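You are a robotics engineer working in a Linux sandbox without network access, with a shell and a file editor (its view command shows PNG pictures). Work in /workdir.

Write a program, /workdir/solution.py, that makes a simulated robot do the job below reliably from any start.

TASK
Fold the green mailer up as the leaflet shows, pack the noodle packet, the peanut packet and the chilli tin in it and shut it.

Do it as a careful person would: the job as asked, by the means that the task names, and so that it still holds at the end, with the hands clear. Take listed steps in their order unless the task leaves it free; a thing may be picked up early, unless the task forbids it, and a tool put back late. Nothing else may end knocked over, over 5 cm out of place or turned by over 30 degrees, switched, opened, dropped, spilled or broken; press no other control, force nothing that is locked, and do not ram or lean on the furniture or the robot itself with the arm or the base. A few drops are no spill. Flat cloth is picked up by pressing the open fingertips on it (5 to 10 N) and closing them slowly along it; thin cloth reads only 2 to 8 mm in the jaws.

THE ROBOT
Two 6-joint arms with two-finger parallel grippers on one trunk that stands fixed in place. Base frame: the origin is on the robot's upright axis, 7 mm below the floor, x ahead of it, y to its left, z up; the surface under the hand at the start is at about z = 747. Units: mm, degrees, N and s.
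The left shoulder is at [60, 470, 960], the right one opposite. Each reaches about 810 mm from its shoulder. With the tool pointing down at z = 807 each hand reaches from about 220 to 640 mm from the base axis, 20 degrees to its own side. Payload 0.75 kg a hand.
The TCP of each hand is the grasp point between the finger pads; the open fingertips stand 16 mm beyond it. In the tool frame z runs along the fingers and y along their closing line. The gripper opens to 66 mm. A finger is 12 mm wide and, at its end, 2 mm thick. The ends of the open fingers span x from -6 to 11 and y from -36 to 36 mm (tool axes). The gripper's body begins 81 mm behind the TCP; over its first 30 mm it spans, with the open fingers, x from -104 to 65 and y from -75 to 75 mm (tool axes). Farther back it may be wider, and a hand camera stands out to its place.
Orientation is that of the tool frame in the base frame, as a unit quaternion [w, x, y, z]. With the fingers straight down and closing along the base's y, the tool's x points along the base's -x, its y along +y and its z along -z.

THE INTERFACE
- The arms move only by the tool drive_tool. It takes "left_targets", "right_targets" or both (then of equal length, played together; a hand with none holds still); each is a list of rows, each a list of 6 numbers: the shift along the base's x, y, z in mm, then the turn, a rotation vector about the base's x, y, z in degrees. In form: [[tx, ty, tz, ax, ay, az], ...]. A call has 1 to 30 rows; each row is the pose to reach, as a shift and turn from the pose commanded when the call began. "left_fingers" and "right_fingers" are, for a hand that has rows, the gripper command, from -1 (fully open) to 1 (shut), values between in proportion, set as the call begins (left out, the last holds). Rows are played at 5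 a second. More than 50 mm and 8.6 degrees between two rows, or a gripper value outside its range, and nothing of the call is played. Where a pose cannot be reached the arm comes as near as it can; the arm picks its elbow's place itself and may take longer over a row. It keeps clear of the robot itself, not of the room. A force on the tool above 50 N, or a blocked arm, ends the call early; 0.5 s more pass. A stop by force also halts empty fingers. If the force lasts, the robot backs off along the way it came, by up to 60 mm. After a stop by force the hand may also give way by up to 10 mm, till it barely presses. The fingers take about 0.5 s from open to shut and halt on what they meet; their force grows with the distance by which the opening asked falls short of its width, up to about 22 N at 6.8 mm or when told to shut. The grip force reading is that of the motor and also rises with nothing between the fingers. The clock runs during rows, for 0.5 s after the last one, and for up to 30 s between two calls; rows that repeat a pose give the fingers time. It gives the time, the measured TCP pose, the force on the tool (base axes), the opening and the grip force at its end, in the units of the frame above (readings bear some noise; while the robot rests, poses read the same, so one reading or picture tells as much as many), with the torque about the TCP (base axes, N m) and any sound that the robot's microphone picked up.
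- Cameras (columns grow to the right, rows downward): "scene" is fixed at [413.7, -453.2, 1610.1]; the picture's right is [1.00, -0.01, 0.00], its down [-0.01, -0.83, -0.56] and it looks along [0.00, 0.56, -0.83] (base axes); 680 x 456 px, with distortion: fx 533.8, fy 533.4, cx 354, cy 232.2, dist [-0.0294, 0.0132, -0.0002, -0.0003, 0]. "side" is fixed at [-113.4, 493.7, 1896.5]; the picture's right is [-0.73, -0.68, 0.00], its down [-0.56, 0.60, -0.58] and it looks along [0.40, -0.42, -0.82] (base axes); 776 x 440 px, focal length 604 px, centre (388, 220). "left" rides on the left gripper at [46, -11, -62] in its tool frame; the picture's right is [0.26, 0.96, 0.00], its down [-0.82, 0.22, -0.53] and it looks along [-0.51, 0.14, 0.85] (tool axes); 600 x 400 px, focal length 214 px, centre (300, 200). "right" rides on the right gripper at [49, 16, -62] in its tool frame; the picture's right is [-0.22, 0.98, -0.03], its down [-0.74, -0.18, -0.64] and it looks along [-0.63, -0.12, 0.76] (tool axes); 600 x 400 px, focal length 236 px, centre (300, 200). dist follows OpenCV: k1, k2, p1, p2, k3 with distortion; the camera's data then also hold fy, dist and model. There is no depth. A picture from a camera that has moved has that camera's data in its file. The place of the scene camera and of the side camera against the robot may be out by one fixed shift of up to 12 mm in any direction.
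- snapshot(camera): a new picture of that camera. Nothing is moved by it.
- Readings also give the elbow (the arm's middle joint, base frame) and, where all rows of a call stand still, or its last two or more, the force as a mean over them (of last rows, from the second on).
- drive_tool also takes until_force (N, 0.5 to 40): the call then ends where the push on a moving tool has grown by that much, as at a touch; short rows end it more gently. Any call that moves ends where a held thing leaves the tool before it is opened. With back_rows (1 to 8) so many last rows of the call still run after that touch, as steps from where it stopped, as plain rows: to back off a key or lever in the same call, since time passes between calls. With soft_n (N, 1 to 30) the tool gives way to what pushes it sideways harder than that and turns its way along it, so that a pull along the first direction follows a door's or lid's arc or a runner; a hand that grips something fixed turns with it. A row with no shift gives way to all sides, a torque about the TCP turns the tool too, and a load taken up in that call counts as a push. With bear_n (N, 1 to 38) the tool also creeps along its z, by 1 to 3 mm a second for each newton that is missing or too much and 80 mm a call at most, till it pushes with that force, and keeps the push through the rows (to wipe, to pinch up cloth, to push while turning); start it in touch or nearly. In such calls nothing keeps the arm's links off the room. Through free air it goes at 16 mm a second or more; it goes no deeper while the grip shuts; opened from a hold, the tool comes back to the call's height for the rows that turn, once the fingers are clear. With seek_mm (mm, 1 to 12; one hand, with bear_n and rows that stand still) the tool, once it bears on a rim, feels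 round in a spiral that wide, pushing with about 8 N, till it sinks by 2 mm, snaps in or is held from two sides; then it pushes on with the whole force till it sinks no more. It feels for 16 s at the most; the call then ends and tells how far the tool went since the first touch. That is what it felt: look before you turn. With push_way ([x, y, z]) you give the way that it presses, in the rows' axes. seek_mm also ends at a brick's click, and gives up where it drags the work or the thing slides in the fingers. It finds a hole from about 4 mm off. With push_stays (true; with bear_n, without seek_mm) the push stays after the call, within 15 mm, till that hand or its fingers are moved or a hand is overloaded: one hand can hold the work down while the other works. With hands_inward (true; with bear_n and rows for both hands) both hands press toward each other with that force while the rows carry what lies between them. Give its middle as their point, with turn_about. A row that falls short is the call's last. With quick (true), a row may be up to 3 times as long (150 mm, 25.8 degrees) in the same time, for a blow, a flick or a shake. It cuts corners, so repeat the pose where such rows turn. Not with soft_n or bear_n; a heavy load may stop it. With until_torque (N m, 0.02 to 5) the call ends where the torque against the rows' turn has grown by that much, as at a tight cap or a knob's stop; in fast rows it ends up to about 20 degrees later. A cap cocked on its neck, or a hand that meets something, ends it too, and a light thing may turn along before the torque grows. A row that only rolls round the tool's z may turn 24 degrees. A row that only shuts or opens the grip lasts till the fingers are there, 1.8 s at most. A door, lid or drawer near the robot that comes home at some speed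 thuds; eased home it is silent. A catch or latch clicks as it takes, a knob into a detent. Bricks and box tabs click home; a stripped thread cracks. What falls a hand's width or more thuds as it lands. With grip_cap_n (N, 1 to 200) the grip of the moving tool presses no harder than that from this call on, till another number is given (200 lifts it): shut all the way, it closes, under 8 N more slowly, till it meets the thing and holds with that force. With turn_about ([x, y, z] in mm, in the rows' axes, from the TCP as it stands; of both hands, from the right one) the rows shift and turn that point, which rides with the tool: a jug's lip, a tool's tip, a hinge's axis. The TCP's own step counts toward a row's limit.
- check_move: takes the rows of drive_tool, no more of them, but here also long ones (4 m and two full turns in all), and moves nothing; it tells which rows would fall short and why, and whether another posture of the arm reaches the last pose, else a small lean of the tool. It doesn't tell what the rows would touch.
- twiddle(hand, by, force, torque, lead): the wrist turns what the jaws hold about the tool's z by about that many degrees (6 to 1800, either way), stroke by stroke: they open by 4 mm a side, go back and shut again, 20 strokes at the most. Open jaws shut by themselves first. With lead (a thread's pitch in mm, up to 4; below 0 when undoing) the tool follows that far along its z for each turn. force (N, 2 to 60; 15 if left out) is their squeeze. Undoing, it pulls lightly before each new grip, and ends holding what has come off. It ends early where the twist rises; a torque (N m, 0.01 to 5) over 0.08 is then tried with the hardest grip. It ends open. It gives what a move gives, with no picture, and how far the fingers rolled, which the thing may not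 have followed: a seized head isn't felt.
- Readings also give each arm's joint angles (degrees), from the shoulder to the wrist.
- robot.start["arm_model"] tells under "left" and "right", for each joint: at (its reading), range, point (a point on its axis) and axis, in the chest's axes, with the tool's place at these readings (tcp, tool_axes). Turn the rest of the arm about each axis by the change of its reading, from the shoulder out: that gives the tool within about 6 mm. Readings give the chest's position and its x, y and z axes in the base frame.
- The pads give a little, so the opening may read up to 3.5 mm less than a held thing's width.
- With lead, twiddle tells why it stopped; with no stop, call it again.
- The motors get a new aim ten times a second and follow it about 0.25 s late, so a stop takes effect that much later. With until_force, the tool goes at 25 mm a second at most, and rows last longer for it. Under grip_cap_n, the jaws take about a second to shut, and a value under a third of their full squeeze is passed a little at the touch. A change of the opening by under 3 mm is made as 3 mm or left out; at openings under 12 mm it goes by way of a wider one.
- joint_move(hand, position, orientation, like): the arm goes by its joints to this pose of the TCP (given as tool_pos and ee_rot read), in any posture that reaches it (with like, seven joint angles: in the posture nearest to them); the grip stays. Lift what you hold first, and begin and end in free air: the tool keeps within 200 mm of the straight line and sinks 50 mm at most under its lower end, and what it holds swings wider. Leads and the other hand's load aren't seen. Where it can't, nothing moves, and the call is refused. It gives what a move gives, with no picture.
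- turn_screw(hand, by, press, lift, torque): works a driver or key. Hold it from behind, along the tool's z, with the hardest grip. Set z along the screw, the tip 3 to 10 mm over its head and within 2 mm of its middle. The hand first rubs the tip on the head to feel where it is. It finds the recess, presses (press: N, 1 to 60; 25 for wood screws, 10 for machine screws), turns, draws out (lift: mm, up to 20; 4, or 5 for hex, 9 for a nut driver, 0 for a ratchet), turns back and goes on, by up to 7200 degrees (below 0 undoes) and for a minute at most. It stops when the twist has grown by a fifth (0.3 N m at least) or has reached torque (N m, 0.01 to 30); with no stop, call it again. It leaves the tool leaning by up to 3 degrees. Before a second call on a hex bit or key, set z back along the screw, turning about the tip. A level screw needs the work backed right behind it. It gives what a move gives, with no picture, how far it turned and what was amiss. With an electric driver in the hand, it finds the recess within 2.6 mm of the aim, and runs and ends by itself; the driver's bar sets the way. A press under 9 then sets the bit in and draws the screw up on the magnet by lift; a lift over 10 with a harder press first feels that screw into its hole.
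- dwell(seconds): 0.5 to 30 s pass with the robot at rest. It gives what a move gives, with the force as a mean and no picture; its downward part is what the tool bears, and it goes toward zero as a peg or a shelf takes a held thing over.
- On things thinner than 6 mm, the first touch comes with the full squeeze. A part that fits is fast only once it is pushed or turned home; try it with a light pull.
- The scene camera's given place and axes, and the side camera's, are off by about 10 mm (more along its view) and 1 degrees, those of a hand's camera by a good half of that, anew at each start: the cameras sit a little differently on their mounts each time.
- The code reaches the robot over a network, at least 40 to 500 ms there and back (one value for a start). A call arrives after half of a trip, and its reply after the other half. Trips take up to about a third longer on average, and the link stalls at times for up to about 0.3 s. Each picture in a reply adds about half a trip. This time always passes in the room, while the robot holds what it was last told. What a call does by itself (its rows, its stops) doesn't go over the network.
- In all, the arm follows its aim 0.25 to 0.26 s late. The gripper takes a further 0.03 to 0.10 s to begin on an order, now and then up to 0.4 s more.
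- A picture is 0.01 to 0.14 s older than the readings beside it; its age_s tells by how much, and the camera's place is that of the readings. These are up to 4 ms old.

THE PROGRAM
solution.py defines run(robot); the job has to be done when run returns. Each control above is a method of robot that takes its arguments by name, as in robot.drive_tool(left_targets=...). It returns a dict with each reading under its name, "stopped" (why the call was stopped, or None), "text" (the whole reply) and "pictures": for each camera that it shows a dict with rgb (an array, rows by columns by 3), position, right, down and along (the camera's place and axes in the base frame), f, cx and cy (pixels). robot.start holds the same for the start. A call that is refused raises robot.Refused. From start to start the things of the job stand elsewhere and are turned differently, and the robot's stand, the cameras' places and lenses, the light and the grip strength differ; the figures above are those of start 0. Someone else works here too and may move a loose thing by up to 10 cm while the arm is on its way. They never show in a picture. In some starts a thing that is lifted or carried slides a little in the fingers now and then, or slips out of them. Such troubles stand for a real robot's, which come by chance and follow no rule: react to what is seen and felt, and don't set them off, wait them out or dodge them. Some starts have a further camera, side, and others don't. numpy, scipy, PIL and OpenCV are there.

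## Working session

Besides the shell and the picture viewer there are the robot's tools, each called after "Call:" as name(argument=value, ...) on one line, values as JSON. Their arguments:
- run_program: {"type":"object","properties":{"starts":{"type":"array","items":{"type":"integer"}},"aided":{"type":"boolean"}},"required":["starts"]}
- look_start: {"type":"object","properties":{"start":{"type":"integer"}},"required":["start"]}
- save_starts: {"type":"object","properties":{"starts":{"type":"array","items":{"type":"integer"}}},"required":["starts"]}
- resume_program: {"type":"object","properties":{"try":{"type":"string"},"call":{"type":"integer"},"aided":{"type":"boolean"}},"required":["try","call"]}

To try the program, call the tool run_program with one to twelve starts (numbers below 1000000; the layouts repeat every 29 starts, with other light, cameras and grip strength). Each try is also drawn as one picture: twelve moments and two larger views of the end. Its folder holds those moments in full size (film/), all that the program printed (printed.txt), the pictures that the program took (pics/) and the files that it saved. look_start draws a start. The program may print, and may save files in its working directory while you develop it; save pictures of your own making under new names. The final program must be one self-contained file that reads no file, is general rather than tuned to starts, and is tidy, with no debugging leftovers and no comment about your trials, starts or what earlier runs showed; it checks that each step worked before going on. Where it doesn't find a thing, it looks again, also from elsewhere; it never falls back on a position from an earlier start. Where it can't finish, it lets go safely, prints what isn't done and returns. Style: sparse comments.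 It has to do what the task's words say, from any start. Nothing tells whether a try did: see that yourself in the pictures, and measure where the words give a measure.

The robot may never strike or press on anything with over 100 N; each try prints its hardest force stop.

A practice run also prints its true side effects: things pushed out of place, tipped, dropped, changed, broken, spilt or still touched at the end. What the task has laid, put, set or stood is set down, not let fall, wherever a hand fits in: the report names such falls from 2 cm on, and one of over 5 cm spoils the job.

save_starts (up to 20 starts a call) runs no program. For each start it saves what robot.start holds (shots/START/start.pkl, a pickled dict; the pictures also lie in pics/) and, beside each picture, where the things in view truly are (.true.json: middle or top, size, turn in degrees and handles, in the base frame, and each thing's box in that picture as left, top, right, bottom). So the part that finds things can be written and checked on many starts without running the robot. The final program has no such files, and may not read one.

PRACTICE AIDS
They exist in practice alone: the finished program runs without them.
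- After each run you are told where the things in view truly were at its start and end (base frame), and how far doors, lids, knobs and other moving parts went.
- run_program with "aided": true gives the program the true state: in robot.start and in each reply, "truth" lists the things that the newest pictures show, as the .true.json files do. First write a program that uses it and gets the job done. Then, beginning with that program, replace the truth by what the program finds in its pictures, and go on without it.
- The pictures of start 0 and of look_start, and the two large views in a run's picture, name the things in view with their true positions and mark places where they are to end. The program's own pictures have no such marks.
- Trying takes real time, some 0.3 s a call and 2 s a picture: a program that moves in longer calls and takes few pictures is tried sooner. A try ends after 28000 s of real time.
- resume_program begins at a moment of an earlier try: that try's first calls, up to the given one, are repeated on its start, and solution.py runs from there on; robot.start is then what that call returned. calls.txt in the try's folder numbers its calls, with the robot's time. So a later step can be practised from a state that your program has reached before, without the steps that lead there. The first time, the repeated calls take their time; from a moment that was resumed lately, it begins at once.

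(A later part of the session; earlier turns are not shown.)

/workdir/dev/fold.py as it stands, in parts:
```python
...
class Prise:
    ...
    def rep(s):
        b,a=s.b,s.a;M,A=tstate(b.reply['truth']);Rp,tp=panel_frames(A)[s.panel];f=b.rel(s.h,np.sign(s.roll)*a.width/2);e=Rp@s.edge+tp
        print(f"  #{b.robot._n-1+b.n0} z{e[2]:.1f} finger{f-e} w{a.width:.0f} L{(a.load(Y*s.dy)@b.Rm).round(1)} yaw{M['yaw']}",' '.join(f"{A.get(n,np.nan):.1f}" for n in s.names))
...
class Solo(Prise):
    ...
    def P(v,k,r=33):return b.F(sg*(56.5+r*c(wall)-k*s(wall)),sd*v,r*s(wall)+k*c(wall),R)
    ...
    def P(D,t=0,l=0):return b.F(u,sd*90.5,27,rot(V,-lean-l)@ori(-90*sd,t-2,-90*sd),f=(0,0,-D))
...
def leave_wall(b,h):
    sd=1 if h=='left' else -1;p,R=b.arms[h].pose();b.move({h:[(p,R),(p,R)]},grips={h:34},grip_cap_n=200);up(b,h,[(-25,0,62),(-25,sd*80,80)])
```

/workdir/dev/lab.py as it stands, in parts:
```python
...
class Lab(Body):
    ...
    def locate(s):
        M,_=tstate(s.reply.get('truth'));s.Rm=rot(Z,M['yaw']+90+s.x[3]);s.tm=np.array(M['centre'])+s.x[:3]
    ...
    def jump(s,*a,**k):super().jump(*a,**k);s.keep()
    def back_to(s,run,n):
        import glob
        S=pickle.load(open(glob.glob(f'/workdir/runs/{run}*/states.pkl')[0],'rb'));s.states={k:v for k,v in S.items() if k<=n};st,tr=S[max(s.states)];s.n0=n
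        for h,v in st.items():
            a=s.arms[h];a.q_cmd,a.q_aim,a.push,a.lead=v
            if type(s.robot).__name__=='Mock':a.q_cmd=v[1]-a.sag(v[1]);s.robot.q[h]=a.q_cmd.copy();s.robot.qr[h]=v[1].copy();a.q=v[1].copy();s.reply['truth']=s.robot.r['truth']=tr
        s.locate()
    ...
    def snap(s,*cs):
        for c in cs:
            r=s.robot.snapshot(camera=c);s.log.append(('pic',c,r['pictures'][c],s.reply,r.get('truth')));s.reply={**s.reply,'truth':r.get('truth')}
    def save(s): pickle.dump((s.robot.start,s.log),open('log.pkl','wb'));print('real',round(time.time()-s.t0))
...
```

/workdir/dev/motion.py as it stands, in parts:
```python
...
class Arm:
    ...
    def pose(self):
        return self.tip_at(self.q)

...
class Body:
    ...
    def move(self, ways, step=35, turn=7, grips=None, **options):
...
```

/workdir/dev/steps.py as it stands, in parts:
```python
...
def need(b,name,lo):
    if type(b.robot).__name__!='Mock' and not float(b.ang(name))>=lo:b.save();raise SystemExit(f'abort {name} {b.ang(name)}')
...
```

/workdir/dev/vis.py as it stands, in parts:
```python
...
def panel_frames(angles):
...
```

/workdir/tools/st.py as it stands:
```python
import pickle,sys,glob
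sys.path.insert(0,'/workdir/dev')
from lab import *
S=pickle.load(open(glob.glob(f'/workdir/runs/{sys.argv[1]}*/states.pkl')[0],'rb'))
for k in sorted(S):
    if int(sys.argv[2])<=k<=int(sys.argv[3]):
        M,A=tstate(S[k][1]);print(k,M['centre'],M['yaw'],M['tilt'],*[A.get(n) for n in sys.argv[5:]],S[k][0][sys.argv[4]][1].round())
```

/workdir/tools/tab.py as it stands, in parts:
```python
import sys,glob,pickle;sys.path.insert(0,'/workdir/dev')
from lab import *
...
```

Call:
resume_program(try="080_start0", call=168, aided=true)

```text
start 0: the program ran to its end; ended at 351 s after 26 calls; force stops 0; side effects: kit box lid is still touched; kit box right dust is still touched; picture: runs/081_start0/film.png
truly, at the start (base frame, mm): green mailer middle [368.0, -96.0, 749.0], turned -99.0 degrees; noodle packet middle [299.0, 245.0, 764.0], turned 94.0 degrees; green mailer inside top [372.0, -96.0, 750.0], turned -99.0 degrees; peanut packet middle [365.0, 238.0, 764.0], turned 97.0 degrees; chilli tin middle [504.0, 223.0, 764.0], turned 102.0 degrees; small goods board middle [394.0, 239.0, 751.0], turned -87.0 degrees; green mailer front wall middle [282.0, -81.0, 749.0], turned to 0.0 degrees (shut 90.0, open 0.0); green mailer left front ear middle [302.0, 32.0, 749.0], turned to -0.0 degrees (shut 90.0, open 0.0); green mailer left inner wall middle [400.0, 96.0, 749.0], turned to 0.0 degrees (shut 90.0, open 0.0); green mailer left outer wall middle [389.0, 28.0, 749.0], turned to -0.0 degrees (shut 90.0, open 0.0); green mailer left wall top middle [394.0, 62.0, 749.0], turned to 0.0 degrees (shut 90.0, open 0.0); green mailer right front ear middle [264.0, -195.0, 749.0], turned to -0.0 degrees (shut 90.0, open 0.0); green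 mailer right outer wall middle [348.0, -219.0, 749.0], turned to -0.0 degrees (shut 90.0, open 0.0); green mailer back wall middle [455.0, -110.0, 749.0], turned to -0.0 degrees (shut 90.0, open 0.0); green mailer left back ear middle [472.0, 3.0, 749.0], turned to 0.0 degrees (shut 90.0, open 0.0); green mailer right wall top middle [342.0, -253.0, 749.0], turned to 0.0 degrees (shut 90.0, open 0.0)
truly, at the end (base frame, mm): green mailer middle [372.0, -76.0, 762.0], turned -105.0 degrees; noodle packet middle [299.0, 245.0, 764.0], turned 94.0 degrees; green mailer inside top [376.0, -77.0, 762.0], turned -105.0 degrees; peanut packet middle [365.0, 238.0, 764.0], turned 97.0 degrees; chilli tin middle [504.0, 223.0, 764.0], turned 102.0 degrees; green mailer left lid wing middle [464.0, 7.0, 866.0], turned to 14.7 degrees (shut 90.0, open 0.0); green mailer right lid wing middle [410.0, -195.0, 866.0], turned to 13.7 degrees (shut 90.0, open 0.0); green mailer lid middle [443.0, -95.0, 865.0], turned to 9.3 degrees (shut 90.0, open 0.0); green mailer left wall top middle [410.0, 7.0, 824.0], turned to 80.2 degrees (shut 90.0, open 0.0); green mailer tuck flap middle [448.0, -96.0, 947.0], turned to -0.7 degrees (shut 90.0, open 0.0); green mailer right wall top middle [363.0, -167.0, 823.0], turned to 85.7 degrees (shut 90.0, open 0.0); green mailer left inner wall middle [402.0, 5.0, 794.0], turned to 99.1 degrees (shut 90.0, open 0.0); green mailer left outer wall middle [403.0, 12.0, 793.0], turned to 89.6 degrees (shut 90.0, open 0.0); green mailer back wall middle [432.0, -92.0, 780.0], turned to 90.1 degrees (shut 90.0, open 0.0); green mailer left front ear middle [372.0, 17.0, 798.0], turned to 89.5 degrees (shut 90.0, open 0.0); green mailer right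 outer wall middle [355.0, -168.0, 793.0], turned to 89.6 degrees (shut 90.0, open 0.0)
truly, parts that move: green mailer front wall turns from 90 (shut) to 0 (open) degrees: 0 at the start, 0 to 89.4 on the way, 89.4 at the end; green mailer left front ear turns from 90 (shut) to 0 (open) degrees: -0 at the start, -0 to 89.9 on the way, 89.5 at the end; green mailer left inner wall turns from 90 (shut) to 0 (open) degrees: 0 at the start, 0 to 99.2 on the way, 99.1 at the end; green mailer left outer wall turns from 90 (shut) to 0 (open) degrees: -0 at the start, -0 to 90.3 on the way, 89.6 at the end; green mailer left wall top turns from 90 (shut) to 0 (open) degrees: 0 at the start, 0 to 81.3 on the way, 80.2 at the end; green mailer right front ear turns from 90 (shut) to 0 (open) degrees: -0 at the start, -0 to 93.1 on the way, 89.5 at the end; green mailer right outer wall turns from 90 (shut) to 0 (open) degrees: -0 at the start, -0 to 90.4 on the way, 89.6 at the end; green mailer back wall turns from 90 (shut) to 0 (open) degrees: -0 at the start, -0 to 90.3 on the way, 90.1 at the end
turned   #174 r[  6.4 -89.5  24. ] e[ 0.4  0.3 -0.2] F[-1  2 19] L[ -1  -1 -12] w9 M[399 -77 749] -99/0 back=89 front=89 wingR=4
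push     #177 l[ 54.3 109.9 129.6] e[5.3 4.9 0.2] F[ 9 -3 -4] L[-3  1  0] w40 M[410 -84 749] -103/0 back=90 front=89 wingL=15 wingR=4
in       #178 l[ 50.9  44.8 131.5] e[-0.1 -0.2  2.2] F[-10   6   4] L[ 2 -2 -2] w40 M[409 -83 749] -102/0 back=90 wingL=17 wingR=4
nip      #179 l[ 62.2  48.8 131.3] e[3.3 3.8 2.3] F[-11   6   2] L[ 1 -2 -1] w2 M[402 -80 749] -99/0 back=90 lid=-2 wingL=8 wingR=4
held     #181 l[ 62.7  49.  131. ] e[3.7 4.  2. ] F[ 4  1 14] L[  0  -1 -11] w2 M[402 -80 749] -99/0 back=90 lid=-2 wingL=8 wingR=4
push     #189 r[  54.4 -107.7  130.2] e[ 5.4 -2.7  0.9] F[ 9  1 -6] L[-2  0  1] w39 M[391 -78 749] -105/0 back=90 lid=-2 wingL=12 wingR=19
in       #190 r[ 72.6 -75.6 129.4] e[ 21.6 -20.6   0.2] F[ -4 -15   4] L[-2  9 -1] w39 M[396 -61 757] -106/8 back=90 lid=5 wingL=12 wingR=24
nip      #191 r[ 69.7 -67.2 128.6] e[ 10.8 -12.2  -0.4] F[ -7 -11   3] L[ 3 10 -4] w0 M[401 -59 763] -102/15 lid=11 wingL=12 wingR=27
nip      #192 M[401 -59 763] -102/15 lid=11 wingL=12 wingR=27
out      #193 M[372 -76 762] -105/13 back=90 lid=9 wingL=15 wingR=13
end      #194 M[372 -76 762] -105/13 back=90 lid=9 wingL=15 wingR=14
real 113
```

```bash
cd /workdir && python3 tools/st.py 081 172 179 left wingL lid back; python3 tools/st.py 081 183 191 right wingR lid back
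```

```text
172 [399.0, -77.0, 749.0] -99.0 0 None None 89.3 [ 70.  39.  73. -29.  76. 107.]
173 [399.0, -77.0, 749.0] -99.0 0 None None 89.3 [ 70.  39.  73. -29.  76. 107.]
175 [410.0, -82.0, 749.0] -102.0 0 -3.8 -2.2 89.0 [  22.   44.   87. -101.  -72.   51.]
176 [410.0, -82.0, 749.0] -102.0 0 -3.8 -2.2 89.1 [  24.   56.   62. -103.  -72.   64.]
177 [410.0, -84.0, 749.0] -103.0 0 15.0 None 89.5 [ 31.  49.  77. -97. -65.  57.]
178 [409.0, -83.0, 749.0] -102.0 0 16.8 0.3 90.3 [ 37.  54.  67. -96. -60.  63.]
179 [402.0, -80.0, 749.0] -99.0 0 7.5 -2.0 90.1 [ 37.  55.  64. -97. -60.  64.]
183 [402.0, -80.0, 749.0] -99.0 0 4.2 -2.1 None [ 49.   7. 126. -34.  39.  86.]
184 [402.0, -80.0, 749.0] -99.0 0 4.2 -2.1 90.0 [ 34. -10. 128. -23.  46.  60.]
185 [402.0, -80.0, 749.0] -99.0 0 4.2 -2.1 90.0 [ -16.    7.  135. -101.  -83.   39.]
186 [402.0, -80.0, 749.0] -99.0 0 4.2 -2.1 90.0 [ -3.  25. 128. -88. -74.  30.]
188 [402.0, -81.0, 749.0] -99.0 0 4.2 -2.0 90.0 [  0.  32. 112. -87. -73.  39.]
189 [391.0, -78.0, 749.0] -105.0 0 19.4 -1.8 90.1 [ 11.  28. 121. -77. -67.  33.]
190 [396.0, -61.0, 757.0] -106.0 8 24.0 5.2 90.1 [ 18.  30. 116. -72. -63.  36.]
191 [401.0, -59.0, 763.0] -102.0 15 26.7 11.0 None [ 18.  31. 114. -73. -63.  37.]
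```

View /workdir/runs/081_start0/film.png

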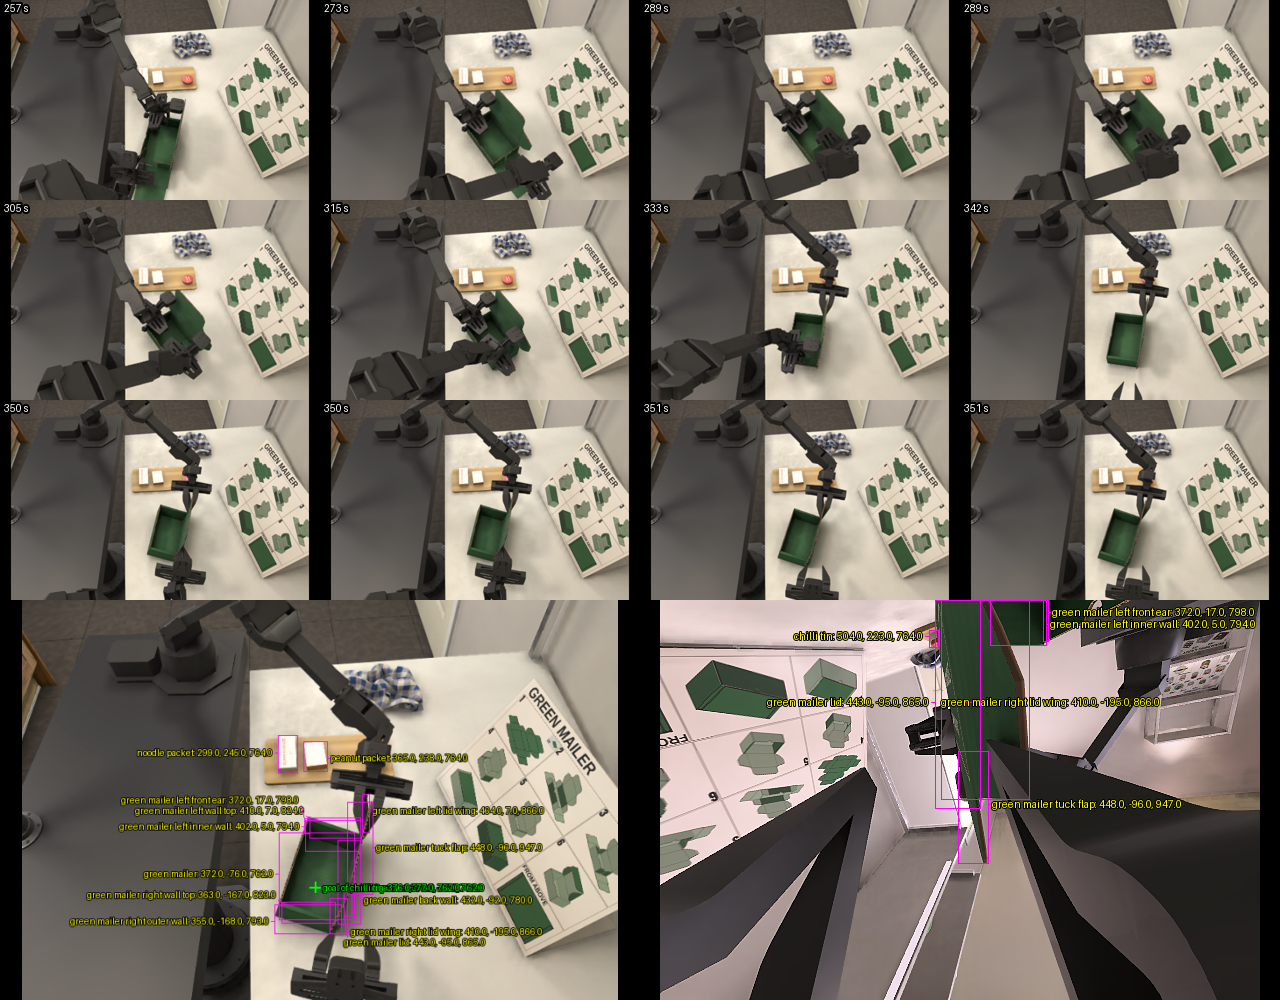

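```bash
cd /workdir && cat >> dev/fold.py <<'E'
def lidp(b,h,v,k,r=129,tilt=75,wall=89,f=(0,0,0),az=0,lean=0):
    sd=1 if h=='left' else -1
    return b.F(56.5+r*c(wall)-k*s(wall),sd*v,r*s(wall)+k*c(wall),rot(V,90-wall-lean)@ori(-sd*(90+az),tilt,0),f=f)
def nip_wing(b,h,deep=55):
    b.dy[h]=0;P=lambda *k,**kw:lidp(b,h,*k,**kw)
    def A(d,e=41):return P(82+e*c(d)+5*s(d),e*s(d)-5*c(d)+np.interp(d,(0,30,60,95),(0,12,10,0)),122,az=np.interp(d,(0,50),(12,0)))
    b.move({h:[P(165,-25,122,az=12)]},grips={h:0},grip_cap_n=200);b.move({h:[A(d) for d in(-25,-10,0,10,20,30,40)]},step=15);b.rep('40',[h])
    b.move({h:[A(d) for d in(50,60,70,80,90,100,110,120,125,125,125,125)]},step=15);b.rep('125',[h])
    b.move({h:[A(100),A(70),P(130,34),P(130,10)]},step=15);b.rep('rest',[h])
    b.move({h:[P(130,10)]*2+[P(deep,10)]},step=12,grips={h:40});b.rep('in',[h])
    b.move({h:[P(deep,k) for k in(8,6,4,2,2,2,2,2,2,2)]},grips={h:0});b.rep('nip',[h])
    b.move({h:[P(deep,6),P(deep,12),P(130,12)]},grips={h:44});b.rep('out',[])
def press(b,h,D):p,R=b.arms[h].pose();b.move({h:[(p,R,np.r_[-k*Z,0,0,0]) for k in(D/2,D,D)]})
E
cat > solution.py <<'E'
import sys; sys.path.insert(0,'/workdir/dev')
from fold import *
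def run(robot):
    b=Lab(robot);F=b.F;h='right';g='left';R=[h];G=[g];b.back_to('081',173);b.show=('wing','lid','tuck','back','front');a=b.arms[h];o=b.arms[g];b.snap('side');b.locate()
    press(b,h,20);b.locate()
    b.move({g:[F(-30,260,170,rot(V,-26)@ori(-90,0,90))]})
    b.jump(g,lidp(b,g,260,60,190),np.array([40,20,110,-60,-30,60]));b.snap('scene');nip_wing(b,g);need(b,'wingL',70)
    b.move({g:[lidp(b,g,260,60,190)]});H=rot(V,-44)@ori(-90,0,90);b.jump(g,F(-30,240,170,H),np.array([60,20,110,-60,60,100]));b.locate()
    b.move({g:[F(-35,100,100,H),F(-35,90,85,H),F(2,90,45,H)]},grips={g:30});b.move({g:[F(2,90,45,H)]*4},grips={g:0});press(b,g,16);b.rep('held',G)
    leave_wall(b,h);up(b,h,[(30,-80,80)]);b.jump(h,lidp(b,h,260,60,200),np.array([0,20,110,-80,-60,30]));b.snap('scene');b.locate()
    nip_wing(b,h);need(b,'wingR',70);b.snap('scene');b.rep('end',[]);b.save()
E
./mk
```

```text
ok 30
```

Call:
resume_program(try="081_start0", call=173, aided=true)

```text
start 0: the program ran to its end; ended at 377 s after 30 calls; force stops 0; side effects: kit box left side is still touched; kit box left inner is still touched; picture: runs/082_start0/film.png
truly, at the start (base frame, mm): green mailer middle [368.0, -96.0, 749.0], turned -99.0 degrees; noodle packet middle [299.0, 245.0, 764.0], turned 94.0 degrees; green mailer inside top [372.0, -96.0, 750.0], turned -99.0 degrees; peanut packet middle [365.0, 238.0, 764.0], turned 97.0 degrees; chilli tin middle [504.0, 223.0, 764.0], turned 102.0 degrees; small goods board middle [394.0, 239.0, 751.0], turned -87.0 degrees; green mailer front wall middle [282.0, -81.0, 749.0], turned to 0.0 degrees (shut 90.0, open 0.0); green mailer left front ear middle [302.0, 32.0, 749.0], turned to -0.0 degrees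 (shut 90.0, open 0.0); green mailer left inner wall middle [400.0, 96.0, 749.0], turned to 0.0 degrees (shut 90.0, open 0.0); green mailer left outer wall middle [389.0, 28.0, 749.0], turned to -0.0 degrees (shut 90.0, open 0.0); green mailer left wall top middle [394.0, 62.0, 749.0], turned to 0.0 degrees (shut 90.0, open 0.0); green mailer right front ear middle [264.0, -195.0, 749.0], turned to -0.0 degrees (shut 90.0, open 0.0); green mailer right outer wall middle [348.0, -219.0, 749.0], turned to -0.0 degrees (shut 90.0, open 0.0); green mailer back wall middle [455.0, -110.0, 749.0], turned to -0.0 degrees (shut 90.0, open 0.0); green mailer left back ear middle [472.0, 3.0, 749.0], turned to 0.0 degrees (shut 90.0, open 0.0); green mailer right wall top middle [342.0, -253.0, 749.0], turned to 0.0 degrees (shut 90.0, open 0.0)
truly, at the end (base frame, mm): green mailer middle [397.0, -75.0, 749.0], turned -99.0 degrees; noodle packet middle [299.0, 245.0, 764.0], turned 94.0 degrees; green mailer inside top [401.0, -76.0, 750.0], turned -99.0 degrees; peanut packet middle [365.0, 238.0, 764.0], turned 97.0 degrees; chilli tin middle [504.0, 223.0, 764.0], turned 102.0 degrees; green mailer left wall top middle [411.0, 13.0, 812.0], turned to 80.3 degrees (shut 90.0, open 0.0); green mailer left inner wall middle [411.0, 11.0, 782.0], turned to 100.1 degrees (shut 90.0, open 0.0); green mailer left outer wall middle [412.0, 17.0, 781.0], turned to 90.1 degrees (shut 90.0, open 0.0); green mailer left front ear middle [380.0, 19.0, 779.0], turned to 89.6 degrees (shut 90.0, open 0.0); green mailer left back ear middle [443.0, 9.0, 779.0], turned to 89.6 degrees (shut 90.0, open 0.0); green mailer right lid wing middle [419.0, -160.0, 868.0], turned to 95.1 degrees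 (shut 90.0, open 0.0); green mailer left lid wing middle [445.0, -2.0, 868.0], turned to 94.9 degrees (shut 90.0, open 0.0); green mailer right wall top middle [382.0, -164.0, 812.0], turned to 87.5 degrees (shut 90.0, open 0.0); green mailer front wall middle [341.0, -66.0, 780.0], turned to 89.5 degrees (shut 90.0, open 0.0); green mailer back wall middle [453.0, -84.0, 780.0], turned to 89.2 degrees (shut 90.0, open 0.0); green mailer lid middle [455.0, -84.0, 867.0], turned to -0.8 degrees (shut 90.0, open 0.0)
truly, parts that move: green mailer front wall turns from 90 (shut) to 0 (open) degrees: 0 at the start, 0 to 89.5 on the way, 89.5 at the end; green mailer left front ear turns from 90 (shut) to 0 (open) degrees: -0 at the start, -0 to 90 on the way, 89.6 at the end; green mailer left inner wall turns from 90 (shut) to 0 (open) degrees: 0 at the start, 0 to 100.2 on the way, 100.1 at the end; green mailer left outer wall turns from 90 (shut) to 0 (open) degrees: -0 at the start, -0 to 90.4 on the way, 90.1 at the end; green mailer left wall top turns from 90 (shut) to 0 (open) degrees: 0 at the start, 0 to 81.3 on the way, 80.3 at the end; green mailer right front ear turns from 90 (shut) to 0 (open) degrees: -0 at the start, -0 to 90 on the way, 89.5 at the end; green mailer right outer wall turns from 90 (shut) to 0 (open) degrees: -0 at the start, -0 to 90.4 on the way, 89.6 at the end; green mailer back wall turns from 90 (shut) to 0 (open) degrees: -0 at the start, -0 to 91.2 on the way, 89.2 at the end
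40       #180 l[ 31.9 124.6 121.4] e[ 7.1  7.9 -1.2] F[14 -3  0] L[-1 -2  0] w0 M[395 -75 749] -96/0 back=90 front=89 wingL=22 wingR=4
125      #181 l[ 29.8  71.  124. ] e[7.7 8.4 1.3] F[-10   9   3] L[ 0 -3 -1] w0 M[397 -75 751] -97/1 wingL=124 wingR=4
rest     #182 l[ 48.1 130.2 129.9] e[-0.6  0.2  0.7] F[-9  3  4] L[ 1 -1 -2] w0 M[397 -75 749] -97/0 back=90 front=89 wingL=64 wingR=4
in       #183 l[ 50.9  58.6 131.3] e[2.2 3.6 2.1] F[-10   7   4] L[ 3 -4 -3] w40 M[398 -76 749] -98/0 back=90 front=89 lid=-2 wingL=138 wingR=4
nip      #184 l[ 56.4  56.2 131.4] e[-0.3  1.2  2.3] F[-12   7   4] L[ 4 -4 -3] w6 M[399 -76 749] -98/0 back=89 front=89 wingL=172 wingR=4
out      #185 M[399 -76 749] -98/0 back=89 front=89 wingL=95 wingR=4
held     #190 l[ 2.9 90.1 46.9] e[-0.1  0.1  0.1] F[-2  4 25] L[ -1   1 -17] w9 M[399 -75 749] -98/0 wingL=95 wingR=4
40       #197 r[  30.2 -121.4  124.4] e[ 5.5 -4.8  1.8] F[ 7 -2 -6] L[-2  1  2] w0 M[396 -75 750] -99/1 back=91 front=89 wingL=95 wingR=22
125      #198 r[ 24.5 -65.5 122.9] e[ 2.4 -2.9  0.3] F[-5 -6  3] L[-1  0  1] w0 M[396 -75 750] -99/1 lid=1 wingL=95 wingR=130
rest     #199 r[  48.3 -130.2  129.4] e[-0.4 -0.2  0.2] F[-5 -1  3] L[ 0  0 -1] w0 M[396 -75 749] -99/0 back=91 front=90 wingL=95 wingR=68
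in       #200 r[ 48.6 -55.9 129.6] e[-0.1 -0.9  0.4] F[-6 -4  4] L[-1  0 -1] w40 M[397 -75 750] -99/1 front=90 lid=-2 wingL=95 wingR=138
nip      #201 r[ 54.4 -54.9 129.6] e[-2.3  0.1  0.6] F[-6 -3  4] L[ 3  3 -4] w6 M[397 -75 749] -99/0 front=90 wingL=95 wingR=172
out      #202 M[397 -75 749] -99/0 back=89 front=90 wingL=95 wingR=95
end      #203 M[397 -75 749] -99/0 back=89 front=90 wingL=95 wingR=95
real 152
```

```bash
cd /workdir && cat >> dev/fold.py <<'E'
def tuck_frame(lam,tau,wall=90):
    A=panel_frames(dict(back=wall,lid=lam,tuck=tau))['tuck'];return A[0]@[228.7,0,0]+A[1],rot(V,90-wall-lam-tau)
def fold_tuck(b,h):
    b.dy[h]=0
    def P(tau,v=-52,d=40):p,R=tuck_frame(min(4,tau/10)-1,tau);return b.F(*(p+R@[0,v,d]),R@ori(90,72,-180))
    b.jump(h,P(0,-190,60),np.array([0,20,110,90,70,30]));b.move({h:[P(0,-120,45),P(0)]},grips={h:40},grip_cap_n=200);b.move({h:[P(0)]*3},grips={h:0});b.rep('pinch',[h])
    b.move({h:[P(t) for t in list(range(0,141,7))+[140]*4]});b.rep('bent',[h])
    b.move({h:[P(t) for t in range(133,75,-7)]});b.move({h:[P(77),P(77),P(77,-150,60)]},grips={h:30});b.snap('scene');b.rep('rest',[h])
def shut_pose(b,lam,tau,d=33,v=0,gap=0,w=66):
    p,R=tuck_frame(lam,tau);return b.F(*(p+R@[1.6+gap,v,d]),ori(0,np.interp(lam+tau,(100,165),(25,57)),90),w/2)
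E
cat > solution.py <<'E'
import sys; sys.path.insert(0,'/workdir/dev')
from fold import *
def run(robot):
    b=Lab(robot);F=b.F;h='right';g='left';R=[h];G=[g];b.back_to('082',193);b.show=('wing','lid','tuck','back','front');a=b.arms[h];o=b.arms[g];b.snap('scene');b.locate()
    b.jump(h,F(0,-280,220,ori(90,10,-90)))
    fold_tuck(b,h);need(b,'tuck',50);b.jump(h,lidp(b,h,200,0,150),np.array([0,20,110,90,70,-140]));b.locate()
    nip_wing(b,h);need(b,'wingR',70);b.snap('scene');b.rep('end',[]);b.save()
E
./mk; python3 - <<'E'
import sys;sys.path.insert(0,'/workdir/dev')
from fold import *
print(ori(0,40,90))
E
```

```text
ok 19
[[-0.  -0.8  0.6]
 [-1.   0.   0. ]
 [-0.  -0.6 -0.8]]
```

Call:
resume_program(try="082_start0", call=193, aided=true)

```text
start 0: the program ran to its end; ended at 394 s after 19 calls; force stops 0; side effects: kit box left side is still touched; kit box left inner is still touched; picture: runs/083_start0/film.png
truly, at the start (base frame, mm): green mailer middle [368.0, -96.0, 749.0], turned -99.0 degrees; noodle packet middle [299.0, 245.0, 764.0], turned 94.0 degrees; green mailer inside top [372.0, -96.0, 750.0], turned -99.0 degrees; peanut packet middle [365.0, 238.0, 764.0], turned 97.0 degrees; chilli tin middle [504.0, 223.0, 764.0], turned 102.0 degrees; small goods board middle [394.0, 239.0, 751.0], turned -87.0 degrees; green mailer front wall middle [282.0, -81.0, 749.0], turned to 0.0 degrees (shut 90.0, open 0.0); green mailer left front ear middle [302.0, 32.0, 749.0], turned to -0.0 degrees (shut 90.0, open 0.0); green mailer left inner wall middle [400.0, 96.0, 749.0], turned to 0.0 degrees (shut 90.0, open 0.0); green mailer left outer wall middle [389.0, 28.0, 749.0], turned to -0.0 degrees (shut 90.0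, open 0.0); green mailer left wall top middle [394.0, 62.0, 749.0], turned to 0.0 degrees (shut 90.0, open 0.0); green mailer right front ear middle [264.0, -195.0, 749.0], turned to -0.0 degrees (shut 90.0, open 0.0); green mailer right outer wall middle [348.0, -219.0, 749.0], turned to -0.0 degrees (shut 90.0, open 0.0); green mailer back wall middle [455.0, -110.0, 749.0], turned to -0.0 degrees (shut 90.0, open 0.0); green mailer left back ear middle [472.0, 3.0, 749.0], turned to 0.0 degrees (shut 90.0, open 0.0); green mailer right wall top middle [342.0, -253.0, 749.0], turned to 0.0 degrees (shut 90.0, open 0.0)
truly, at the end (base frame, mm): green mailer middle [397.0, -75.0, 749.0], turned -99.0 degrees; noodle packet middle [299.0, 245.0, 764.0], turned 94.0 degrees; green mailer inside top [401.0, -76.0, 750.0], turned -99.0 degrees; peanut packet middle [365.0, 238.0, 764.0], turned 97.0 degrees; chilli tin middle [504.0, 223.0, 764.0], turned 102.0 degrees; green mailer left wall top middle [411.0, 13.0, 812.0], turned to 80.3 degrees (shut 90.0, open 0.0); green mailer left inner wall middle [411.0, 10.0, 782.0], turned to 100.0 degrees (shut 90.0, open 0.0); green mailer left outer wall middle [412.0, 17.0, 781.0], turned to 90.0 degrees (shut 90.0, open 0.0); green mailer right lid wing middle [420.0, -160.0, 868.0], turned to 94.7 degrees (shut 90.0, open 0.0); green mailer left lid wing middle [445.0, -2.0, 868.0], turned to 94.9 degrees (shut 90.0, open 0.0); green mailer right wall top middle [383.0, -164.0, 812.0], turned to 87.5 degrees (shut 90.0, open 0.0); green mailer front wall middle [341.0, -66.0, 780.0], turned to 89.5 degrees (shut 90.0, open 0.0); green mailer back wall middle [453.0, -84.0, 780.0], turned to 89.3 degrees (shut 90.0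, open 0.0); green mailer lid middle [455.0, -85.0, 867.0], turned to -1.0 degrees (shut 90.0, open 0.0); green mailer right outer wall middle [382.0, -168.0, 781.0], turned to 89.6 degrees (shut 90.0, open 0.0); green mailer right inner wall middle [383.0, -161.0, 781.0], turned to 91.8 degrees (shut 90.0, open 0.0)
truly, parts that move: green mailer front wall turns from 90 (shut) to 0 (open) degrees: 0 at the start, 0 to 89.5 on the way, 89.5 at the end; green mailer left front ear turns from 90 (shut) to 0 (open) degrees: -0 at the start, -0 to -0 on the way, -0 at the end; green mailer left inner wall turns from 90 (shut) to 0 (open) degrees: 0 at the start, 0 to 100.2 on the way, 100 at the end; green mailer left outer wall turns from 90 (shut) to 0 (open) degrees: -0 at the start, -0 to 90.3 on the way, 90 at the end; green mailer left wall top turns from 90 (shut) to 0 (open) degrees: 0 at the start, 0 to 80.3 on the way, 80.3 at the end; green mailer right front ear turns from 90 (shut) to 0 (open) degrees: -0 at the start, -0 to 90 on the way, 89.5 at the end; green mailer right outer wall turns from 90 (shut) to 0 (open) degrees: -0 at the start, -0 to 90.4 on the way, 89.6 at the end; green mailer back wall turns from 90 (shut) to 0 (open) degrees: -0 at the start, -0 to 91.2 on the way, 89.3 at the end
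pinch    #198 r[ 59.1 -51.3 211.9] e[ 0.1  0.7 -0.2] F[7 3 0] L[0 0 0] w2 M[399 -75 749] -98/0 back=90 front=89 wingL=95 wingR=4
bent     #200 r[ 24.9 -51.2 140.6] e[-1.7  0.8  0.3] F[-4 -1  6] L[ 2  2 -1] w2 M[399 -75 749] -98/0 front=90 lid=4 tuck=138 wingL=95 wingR=-1
rest     #203 r[  -6.6 -150.3  184.4] e[ 1.7 -0.2  1.9] F[ 5  3 -5] L[-1 -1 -2] w30 M[399 -75 749] -98/0 back=90 front=90 lid=1 tuck=74 wingL=95 wingR=4
40       #206 r[  30.8 -121.1  123.5] e[ 6.1 -4.5  0.8] F[ 7 -1 -6] L[0 3 0] w0 M[396 -76 750] -99/1 back=91 front=90 lid=6 wingL=95 wingR=22
125      #207 r[ 25.6 -64.8 122.8] e[ 3.6 -2.2  0.1] F[-4 -5  3] L[-1  0  0] w0 M[397 -75 750] -99/1 front=90 tuck=74 wingL=95 wingR=131
rest     #208 r[  48.3 -130.   130.2] e[-0.3  0.   0.9] F[-6  0  2] L[ 2  2 -2] w0 M[397 -75 749] -99/0 back=90 front=90 wingL=95 wingR=68
in       #209 r[ 48.  -55.5 129.4] e[-0.6 -0.4  0.1] F[-7 -5  4] L[ 3  4 -1] w40 M[397 -75 750] -99/1 back=90 front=90 lid=-1 tuck=74 wingL=95 wingR=138
nip      #210 r[ 54.7 -54.4 130.3] e[-1.9  0.6  1.2] F[-8 -3  3] L[ 3  3 -1] w6 M[397 -75 749] -99/0 back=89 front=90 tuck=74 wingL=95 wingR=172
out      #211 M[397 -75 749] -99/0 back=89 front=90 lid=-1 wingL=95 wingR=95
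end      #212 M[397 -75 749] -99/0 back=89 front=90 lid=-1 wingL=95 wingR=95
real 91
```

```bash
cd /workdir && cat > solution.py <<'E'
import sys; sys.path.insert(0,'/workdir/dev')
from fold import *
def run(robot):
    b=Lab(robot);F=b.F;h='right';g='left';R=[h];G=[g];b.back_to('083',211);b.show=('wing','lid','tuck','back','front');a=b.arms[h];o=b.arms[g];b.snap('scene');b.locate()
    p,Rg=o.pose();b.move({g:[(p,Rg)]*2},grips={g:34});up(b,g,[(-38,0,42),(-40,110,60)])
    b.move({g:[F(0,220,110,ori(-90,20,45)),F(0,150,90,ori(-90,70,0)),F(0,89,85,ori(-90,70,0))]},grips={g:50});b.locate()
    b.move({g:[F(0,89,71,ori(-90,70,0),f=(0,0,-D)) for D in(0,4,9,14,14)]});b.rep('held',G)
    b.move({h:[F(30,-170,190,ori(90,50,0)),F(30,-80,235,ori(90,0,0)),shut_pose(b,0,70,gap=25)]},grips={h:66});b.dy[h]=33;b.locate()
    for S in([(0,70),(5,85),(12,95),(20,100)],[(30,104),(40,107),(50,109)],[(56,110),(60,110)],[(63,109),(67,107)]):
        b.move({h:[shut_pose(b,*k) for k in S]},step=12);b.snap('scene');b.rep(str(S[-1]),R)
    p,Rr=a.pose();q=(p-33*Rr[:,1]-b.tm)@b.Rm;print(q);b.dy[h]=-33
    def L(lam,tilt,D=0,r=75):return F(56.5-r*s(lam)+1.6*c(lam),0,63+r*c(lam)+1.6*s(lam),ori(0,tilt,90),-33,f=(0,0,-D))
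    b.save()
E
./mk
```

```text
ok 14
```

Call:
resume_program(try="083_start0", call=211, aided=true)

```text
start 0: the program ran to its end; ended at 414 s after 14 calls; force stops 0; side effects: kit box left side is still touched; kit box left roll is still touched; picture: runs/084_start0/film.png
truly, at the start (base frame, mm): green mailer middle [368.0, -96.0, 749.0], turned -99.0 degrees; noodle packet middle [299.0, 245.0, 764.0], turned 94.0 degrees; green mailer inside top [372.0, -96.0, 750.0], turned -99.0 degrees; peanut packet middle [365.0, 238.0, 764.0], turned 97.0 degrees; chilli tin middle [504.0, 223.0, 764.0], turned 102.0 degrees; small goods board middle [394.0, 239.0, 751.0], turned -87.0 degrees; green mailer front wall middle [282.0, -81.0, 749.0], turned to 0.0 degrees (shut 90.0, open 0.0); green mailer left front ear middle [302.0, 32.0, 749.0], turned to -0.0 degrees (shut 90.0, open 0.0); green mailer left inner wall middle [400.0, 96.0, 749.0], turned to 0.0 degrees (shut 90.0, open 0.0); green mailer left outer wall middle [389.0, 28.0, 749.0], turned to -0.0 degrees (shut 90.0, open 0.0); green mailer left wall top middle [394.0, 62.0, 749.0], turned to 0.0 degrees (shut 90.0, open 0.0); green mailer right front ear middle [264.0, -195.0, 749.0], turned to -0.0 degrees (shut 90.0, open 0.0); green mailer right outer wall middle [348.0, -219.0, 749.0], turned to -0.0 degrees (shut 90.0, open 0.0); green mailer back wall middle [455.0, -110.0, 749.0], turned to -0.0 degrees (shut 90.0, open 0.0); green mailer left back ear middle [472.0, 3.0, 749.0], turned to 0.0 degrees (shut 90.0, open 0.0); green mailer right wall top middle [342.0, -253.0, 749.0], turned to 0.0 degrees (shut 90.0, open 0.0)
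truly, at the end (base frame, mm): green mailer middle [397.0, -81.0, 749.0], turned -99.0 degrees; noodle packet middle [299.0, 245.0, 764.0], turned 94.0 degrees; green mailer inside top [401.0, -82.0, 750.0], turned -99.0 degrees; peanut packet middle [365.0, 238.0, 764.0], turned 97.0 degrees; chilli tin middle [504.0, 223.0, 764.0], turned 102.0 degrees; green mailer left wall top middle [410.0, 8.0, 812.0], turned to 79.3 degrees (shut 90.0, open 0.0); green mailer left outer wall middle [411.0, 11.0, 781.0], turned to 90.3 degrees (shut 90.0, open 0.0); green mailer left inner wall middle [409.0, 4.0, 782.0], turned to 99.9 degrees (shut 90.0, open 0.0); green mailer left front ear middle [379.0, 13.0, 779.0], turned to 89.9 degrees (shut 90.0, open 0.0); green mailer left lid wing middle [440.0, -7.0, 867.0], turned to 94.9 degrees (shut 90.0, open 0.0); green mailer front wall middle [341.0, -73.0, 780.0], turned to 89.7 degrees (shut 90.0, open 0.0); green mailer lid middle [451.0, -89.0, 867.0], turned to -0.3 degrees (shut 90.0, open 0.0); green mailer tuck flap middle [424.0, -85.0, 928.0], turned to 74.9 degrees (shut 90.0, open 0.0); green mailer right wall top middle [383.0, -170.0, 812.0], turned to 87.5 degrees (shut 90.0, open 0.0); green mailer right lid wing middle [416.0, -165.0, 867.0], turned to 94.5 degrees (shut 90.0, open 0.0); green mailer right inner wall middle [384.0, -166.0, 781.0], turned to 91.8 degrees (shut 90.0, open 0.0)
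truly, parts that move: green mailer front wall turns from 90 (shut) to 0 (open) degrees: 0 at the start, 0 to 89.7 on the way, 89.7 at the end; green mailer left front ear turns from 90 (shut) to 0 (open) degrees: -0 at the start, -0 to 90 on the way, 89.9 at the end; green mailer left inner wall turns from 90 (shut) to 0 (open) degrees: 0 at the start, 0 to 100.2 on the way, 99.9 at the end; green mailer left outer wall turns from 90 (shut) to 0 (open) degrees: -0 at the start, -0 to 90.4 on the way, 90.3 at the end; green mailer left wall top turns from 90 (shut) to 0 (open) degrees: 0 at the start, 0 to 80.3 on the way, 79.3 at the end; green mailer right front ear turns from 90 (shut) to 0 (open) degrees: -0 at the start, -0 to -0 on the way, -0 at the end; green mailer right outer wall turns from 90 (shut) to 0 (open) degrees: -0 at the start, -0 to 89.6 on the way, 89.6 at the end; green mailer back wall turns from 90 (shut) to 0 (open) degrees: -0 at the start, -0 to 91.2 on the way, 90.8 at the end
held     #216 l[-2.8 90.9 68.1] e[-2.6  1.9 -2.9] F[-4  3 21] L[  2  -2 -18] w50 M[397 -81 749] -99/0 front=90 wingL=95 wingR=94
(20, 100) #219 r[ -9.4   0.8 153.1] e[0.9 0.8 2.6] F[ 4 10  0] L[ 0  0 -2] w66 M[397 -81 749] -99/0 back=91 front=90 lid=11 tuck=104 wingL=95 wingR=94
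(50, 109) #221 r[-38.2   0.3 106.2] e[2.3 0.2 3.2] F[1 0 5] L[ 0  1 -2] w66 M[397 -81 749] -99/0 back=91 front=90 lid=13 tuck=99 wingL=95 wingR=94
(60, 110) #223 r[-44.2   0.9  88.4] e[1.2 0.9 3.1] F[0 1 5] L[-1 -1 -1] w66 M[397 -81 749] -99/0 back=91 front=90 lid=11 tuck=113 wingL=95 wingR=94
(67, 107) #225 r[-47.9  -0.4  73.3] e[ 1.2 -0.5  0.3] F[1 2 3] L[-1 -2  2] w66 M[397 -81 749] -99/0 back=91 front=90 tuck=76 wingL=95 wingR=94
[-11.9  -0.8 128.6]
real 40
```

```bash
cd /workdir && python3 tools/st.py 084 211 220 left wingL wingR lid tuck outerL topL; ls runs/084_start0/film runs/084_start0/pics
```

```text
211 [397.0, -75.0, 749.0] -99.0 0 94.9 94.8 -1.0 None 90.0 80.3 [ 66.  44.  84. -66.  42.  97.]
213 [397.0, -80.0, 749.0] -99.0 0 94.9 94.5 None None 89.6 79.3 [ 66.  44.  84. -66.  42.  98.]
214 [397.0, -80.0, 749.0] -99.0 0 94.9 94.5 -1.0 73.9 89.6 79.3 [ 61.  21. 114. -74.  36. 104.]
215 [397.0, -80.0, 749.0] -99.0 0 94.9 94.5 -1.0 None 89.6 79.3 [  36.   46.   89.   87.   59. -134.]
216 [397.0, -81.0, 749.0] -99.0 0 94.9 94.5 None None 90.4 79.3 [  36.   49.   88.   88.   59. -135.]
217 [397.0, -81.0, 749.0] -99.0 0 94.9 94.5 -1.0 73.9 90.3 79.3 [  36.   49.   88.   88.   59. -135.]
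218 [397.0, -81.0, 749.0] -99.0 0 94.9 94.5 10.6 103.6 90.3 79.3 [  36.   49.   88.   88.   59. -135.]
220 [397.0, -81.0, 749.0] -99.0 0 94.9 94.5 12.8 99.0 90.3 79.3 [  36.   49.   88.   88.   59. -135.]
runs/084_start0/film:
00_356s.png
01_375s.png
02_375s.png
03_394s.png
04_410s.png
05_410s.png
06_412s.png
07_412s.png
08_413s.png
09_414s.png
10_414s.png
11_414s.png

runs/084_start0/pics:
267_scene.json
267_scene.png
274_scene.json
274_scene.png
276_scene.json
276_scene.png
278_scene.json
278_scene.png
280_scene.json
280_scene.png
```

View /workdir/runs/084_start0/film.png

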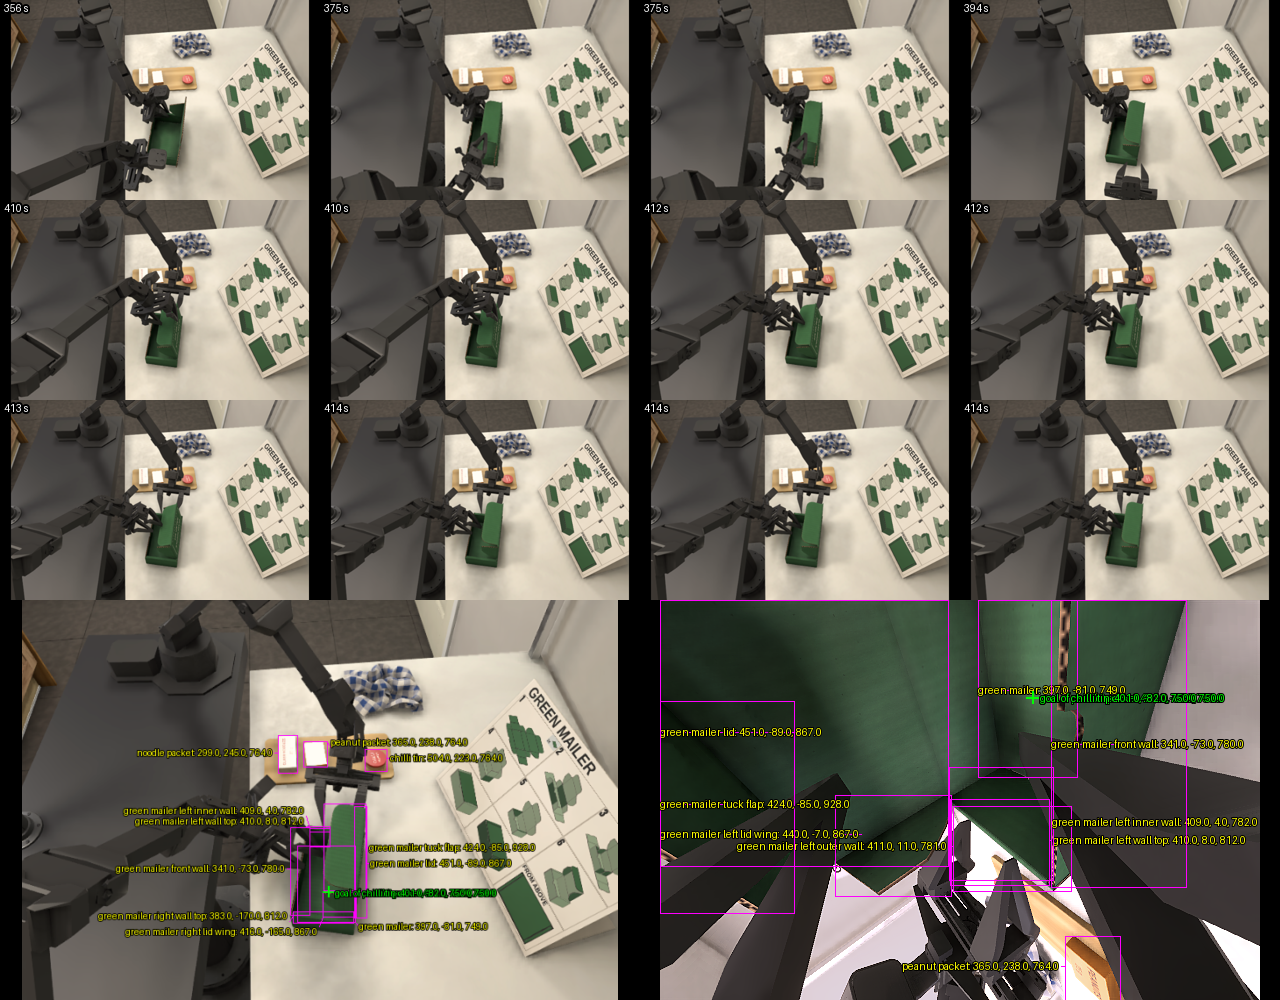

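```bash
cd /workdir && cat >> dev/fold.py <<'E'
def shut_pose(b,lam,back=0,beta=20,r=83,w=42,tilt=None,D=0):
    return b.F(56.5-r*s(lam)+1.6*c(lam)-back*s(lam),0,63+r*c(lam)+1.6*s(lam)+back*c(lam),ori(0,lam-beta if tilt is None else tilt,90),-w/2,f=(0,0,-D))
E
cat > solution.py <<'E'
import sys; sys.path.insert(0,'/workdir/dev')
from fold import *
def run(robot):
    b=Lab(robot);F=b.F;h='right';g='left';R=[h];G=[g];b.back_to('084',216);b.show=('wing','lid','tuck','back','front');a=b.arms[h];o=b.arms[g];b.snap('scene');b.locate()
    P=lambda *k,**kw:shut_pose(b,*k,**kw);b.dy[h]=-21
    b.move({h:[F(30,-170,190,ori(90,50,0)),F(40,-80,235,ori(90,0,0)),P(-3,50)]},grips={h:42})
    b.move({h:[P(-3,20),P(0,0)]},step=12);b.snap('scene');b.rep('on',R)
    for S in([10,20,30],[40,50,55],[60,66]):
        b.move({h:[P(k) for k in S]},step=10);b.snap('scene');b.rep(str(S[-1]),R)
    b.move({h:[P(66,tilt=28)]});b.move({h:[P(66,tilt=28,w=66),P(75,tilt=24,w=66),P(85,tilt=20,w=66,D=2)]},grips={h:66},step=8);b.dy[h]=-33;b.rep('85',R)
    for D in(4,10):b.move({h:[P(90,tilt=20,w=66,D=D)]*3});b.rep('90',R)
    b.move({h:[P(80,tilt=20,w=66)]*8});b.snap('scene','side');b.rep('off',R)
    b.save()
E
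./mk
```

```text
Traceback (most recent call last):
  File "/workdir/tools/mock.py", line 47, in <module>
    with contextlib.redirect_stdout(io.StringIO()): runpy.run_path('/workdir/solution.py')['run'](m)
                                                    ~~~~~~~~~~~~~~~~~~~~~~~~~~~~~~~~~~~~~~~~~~~~~^^^
  File "/workdir/dev/motion.py", line 86, in joints_along
    raise Stuck(f"the {self.side} hand does not reach {np.round(p)}")
motion.Stuck: the right hand does not reach [443. -92. 953.]
```

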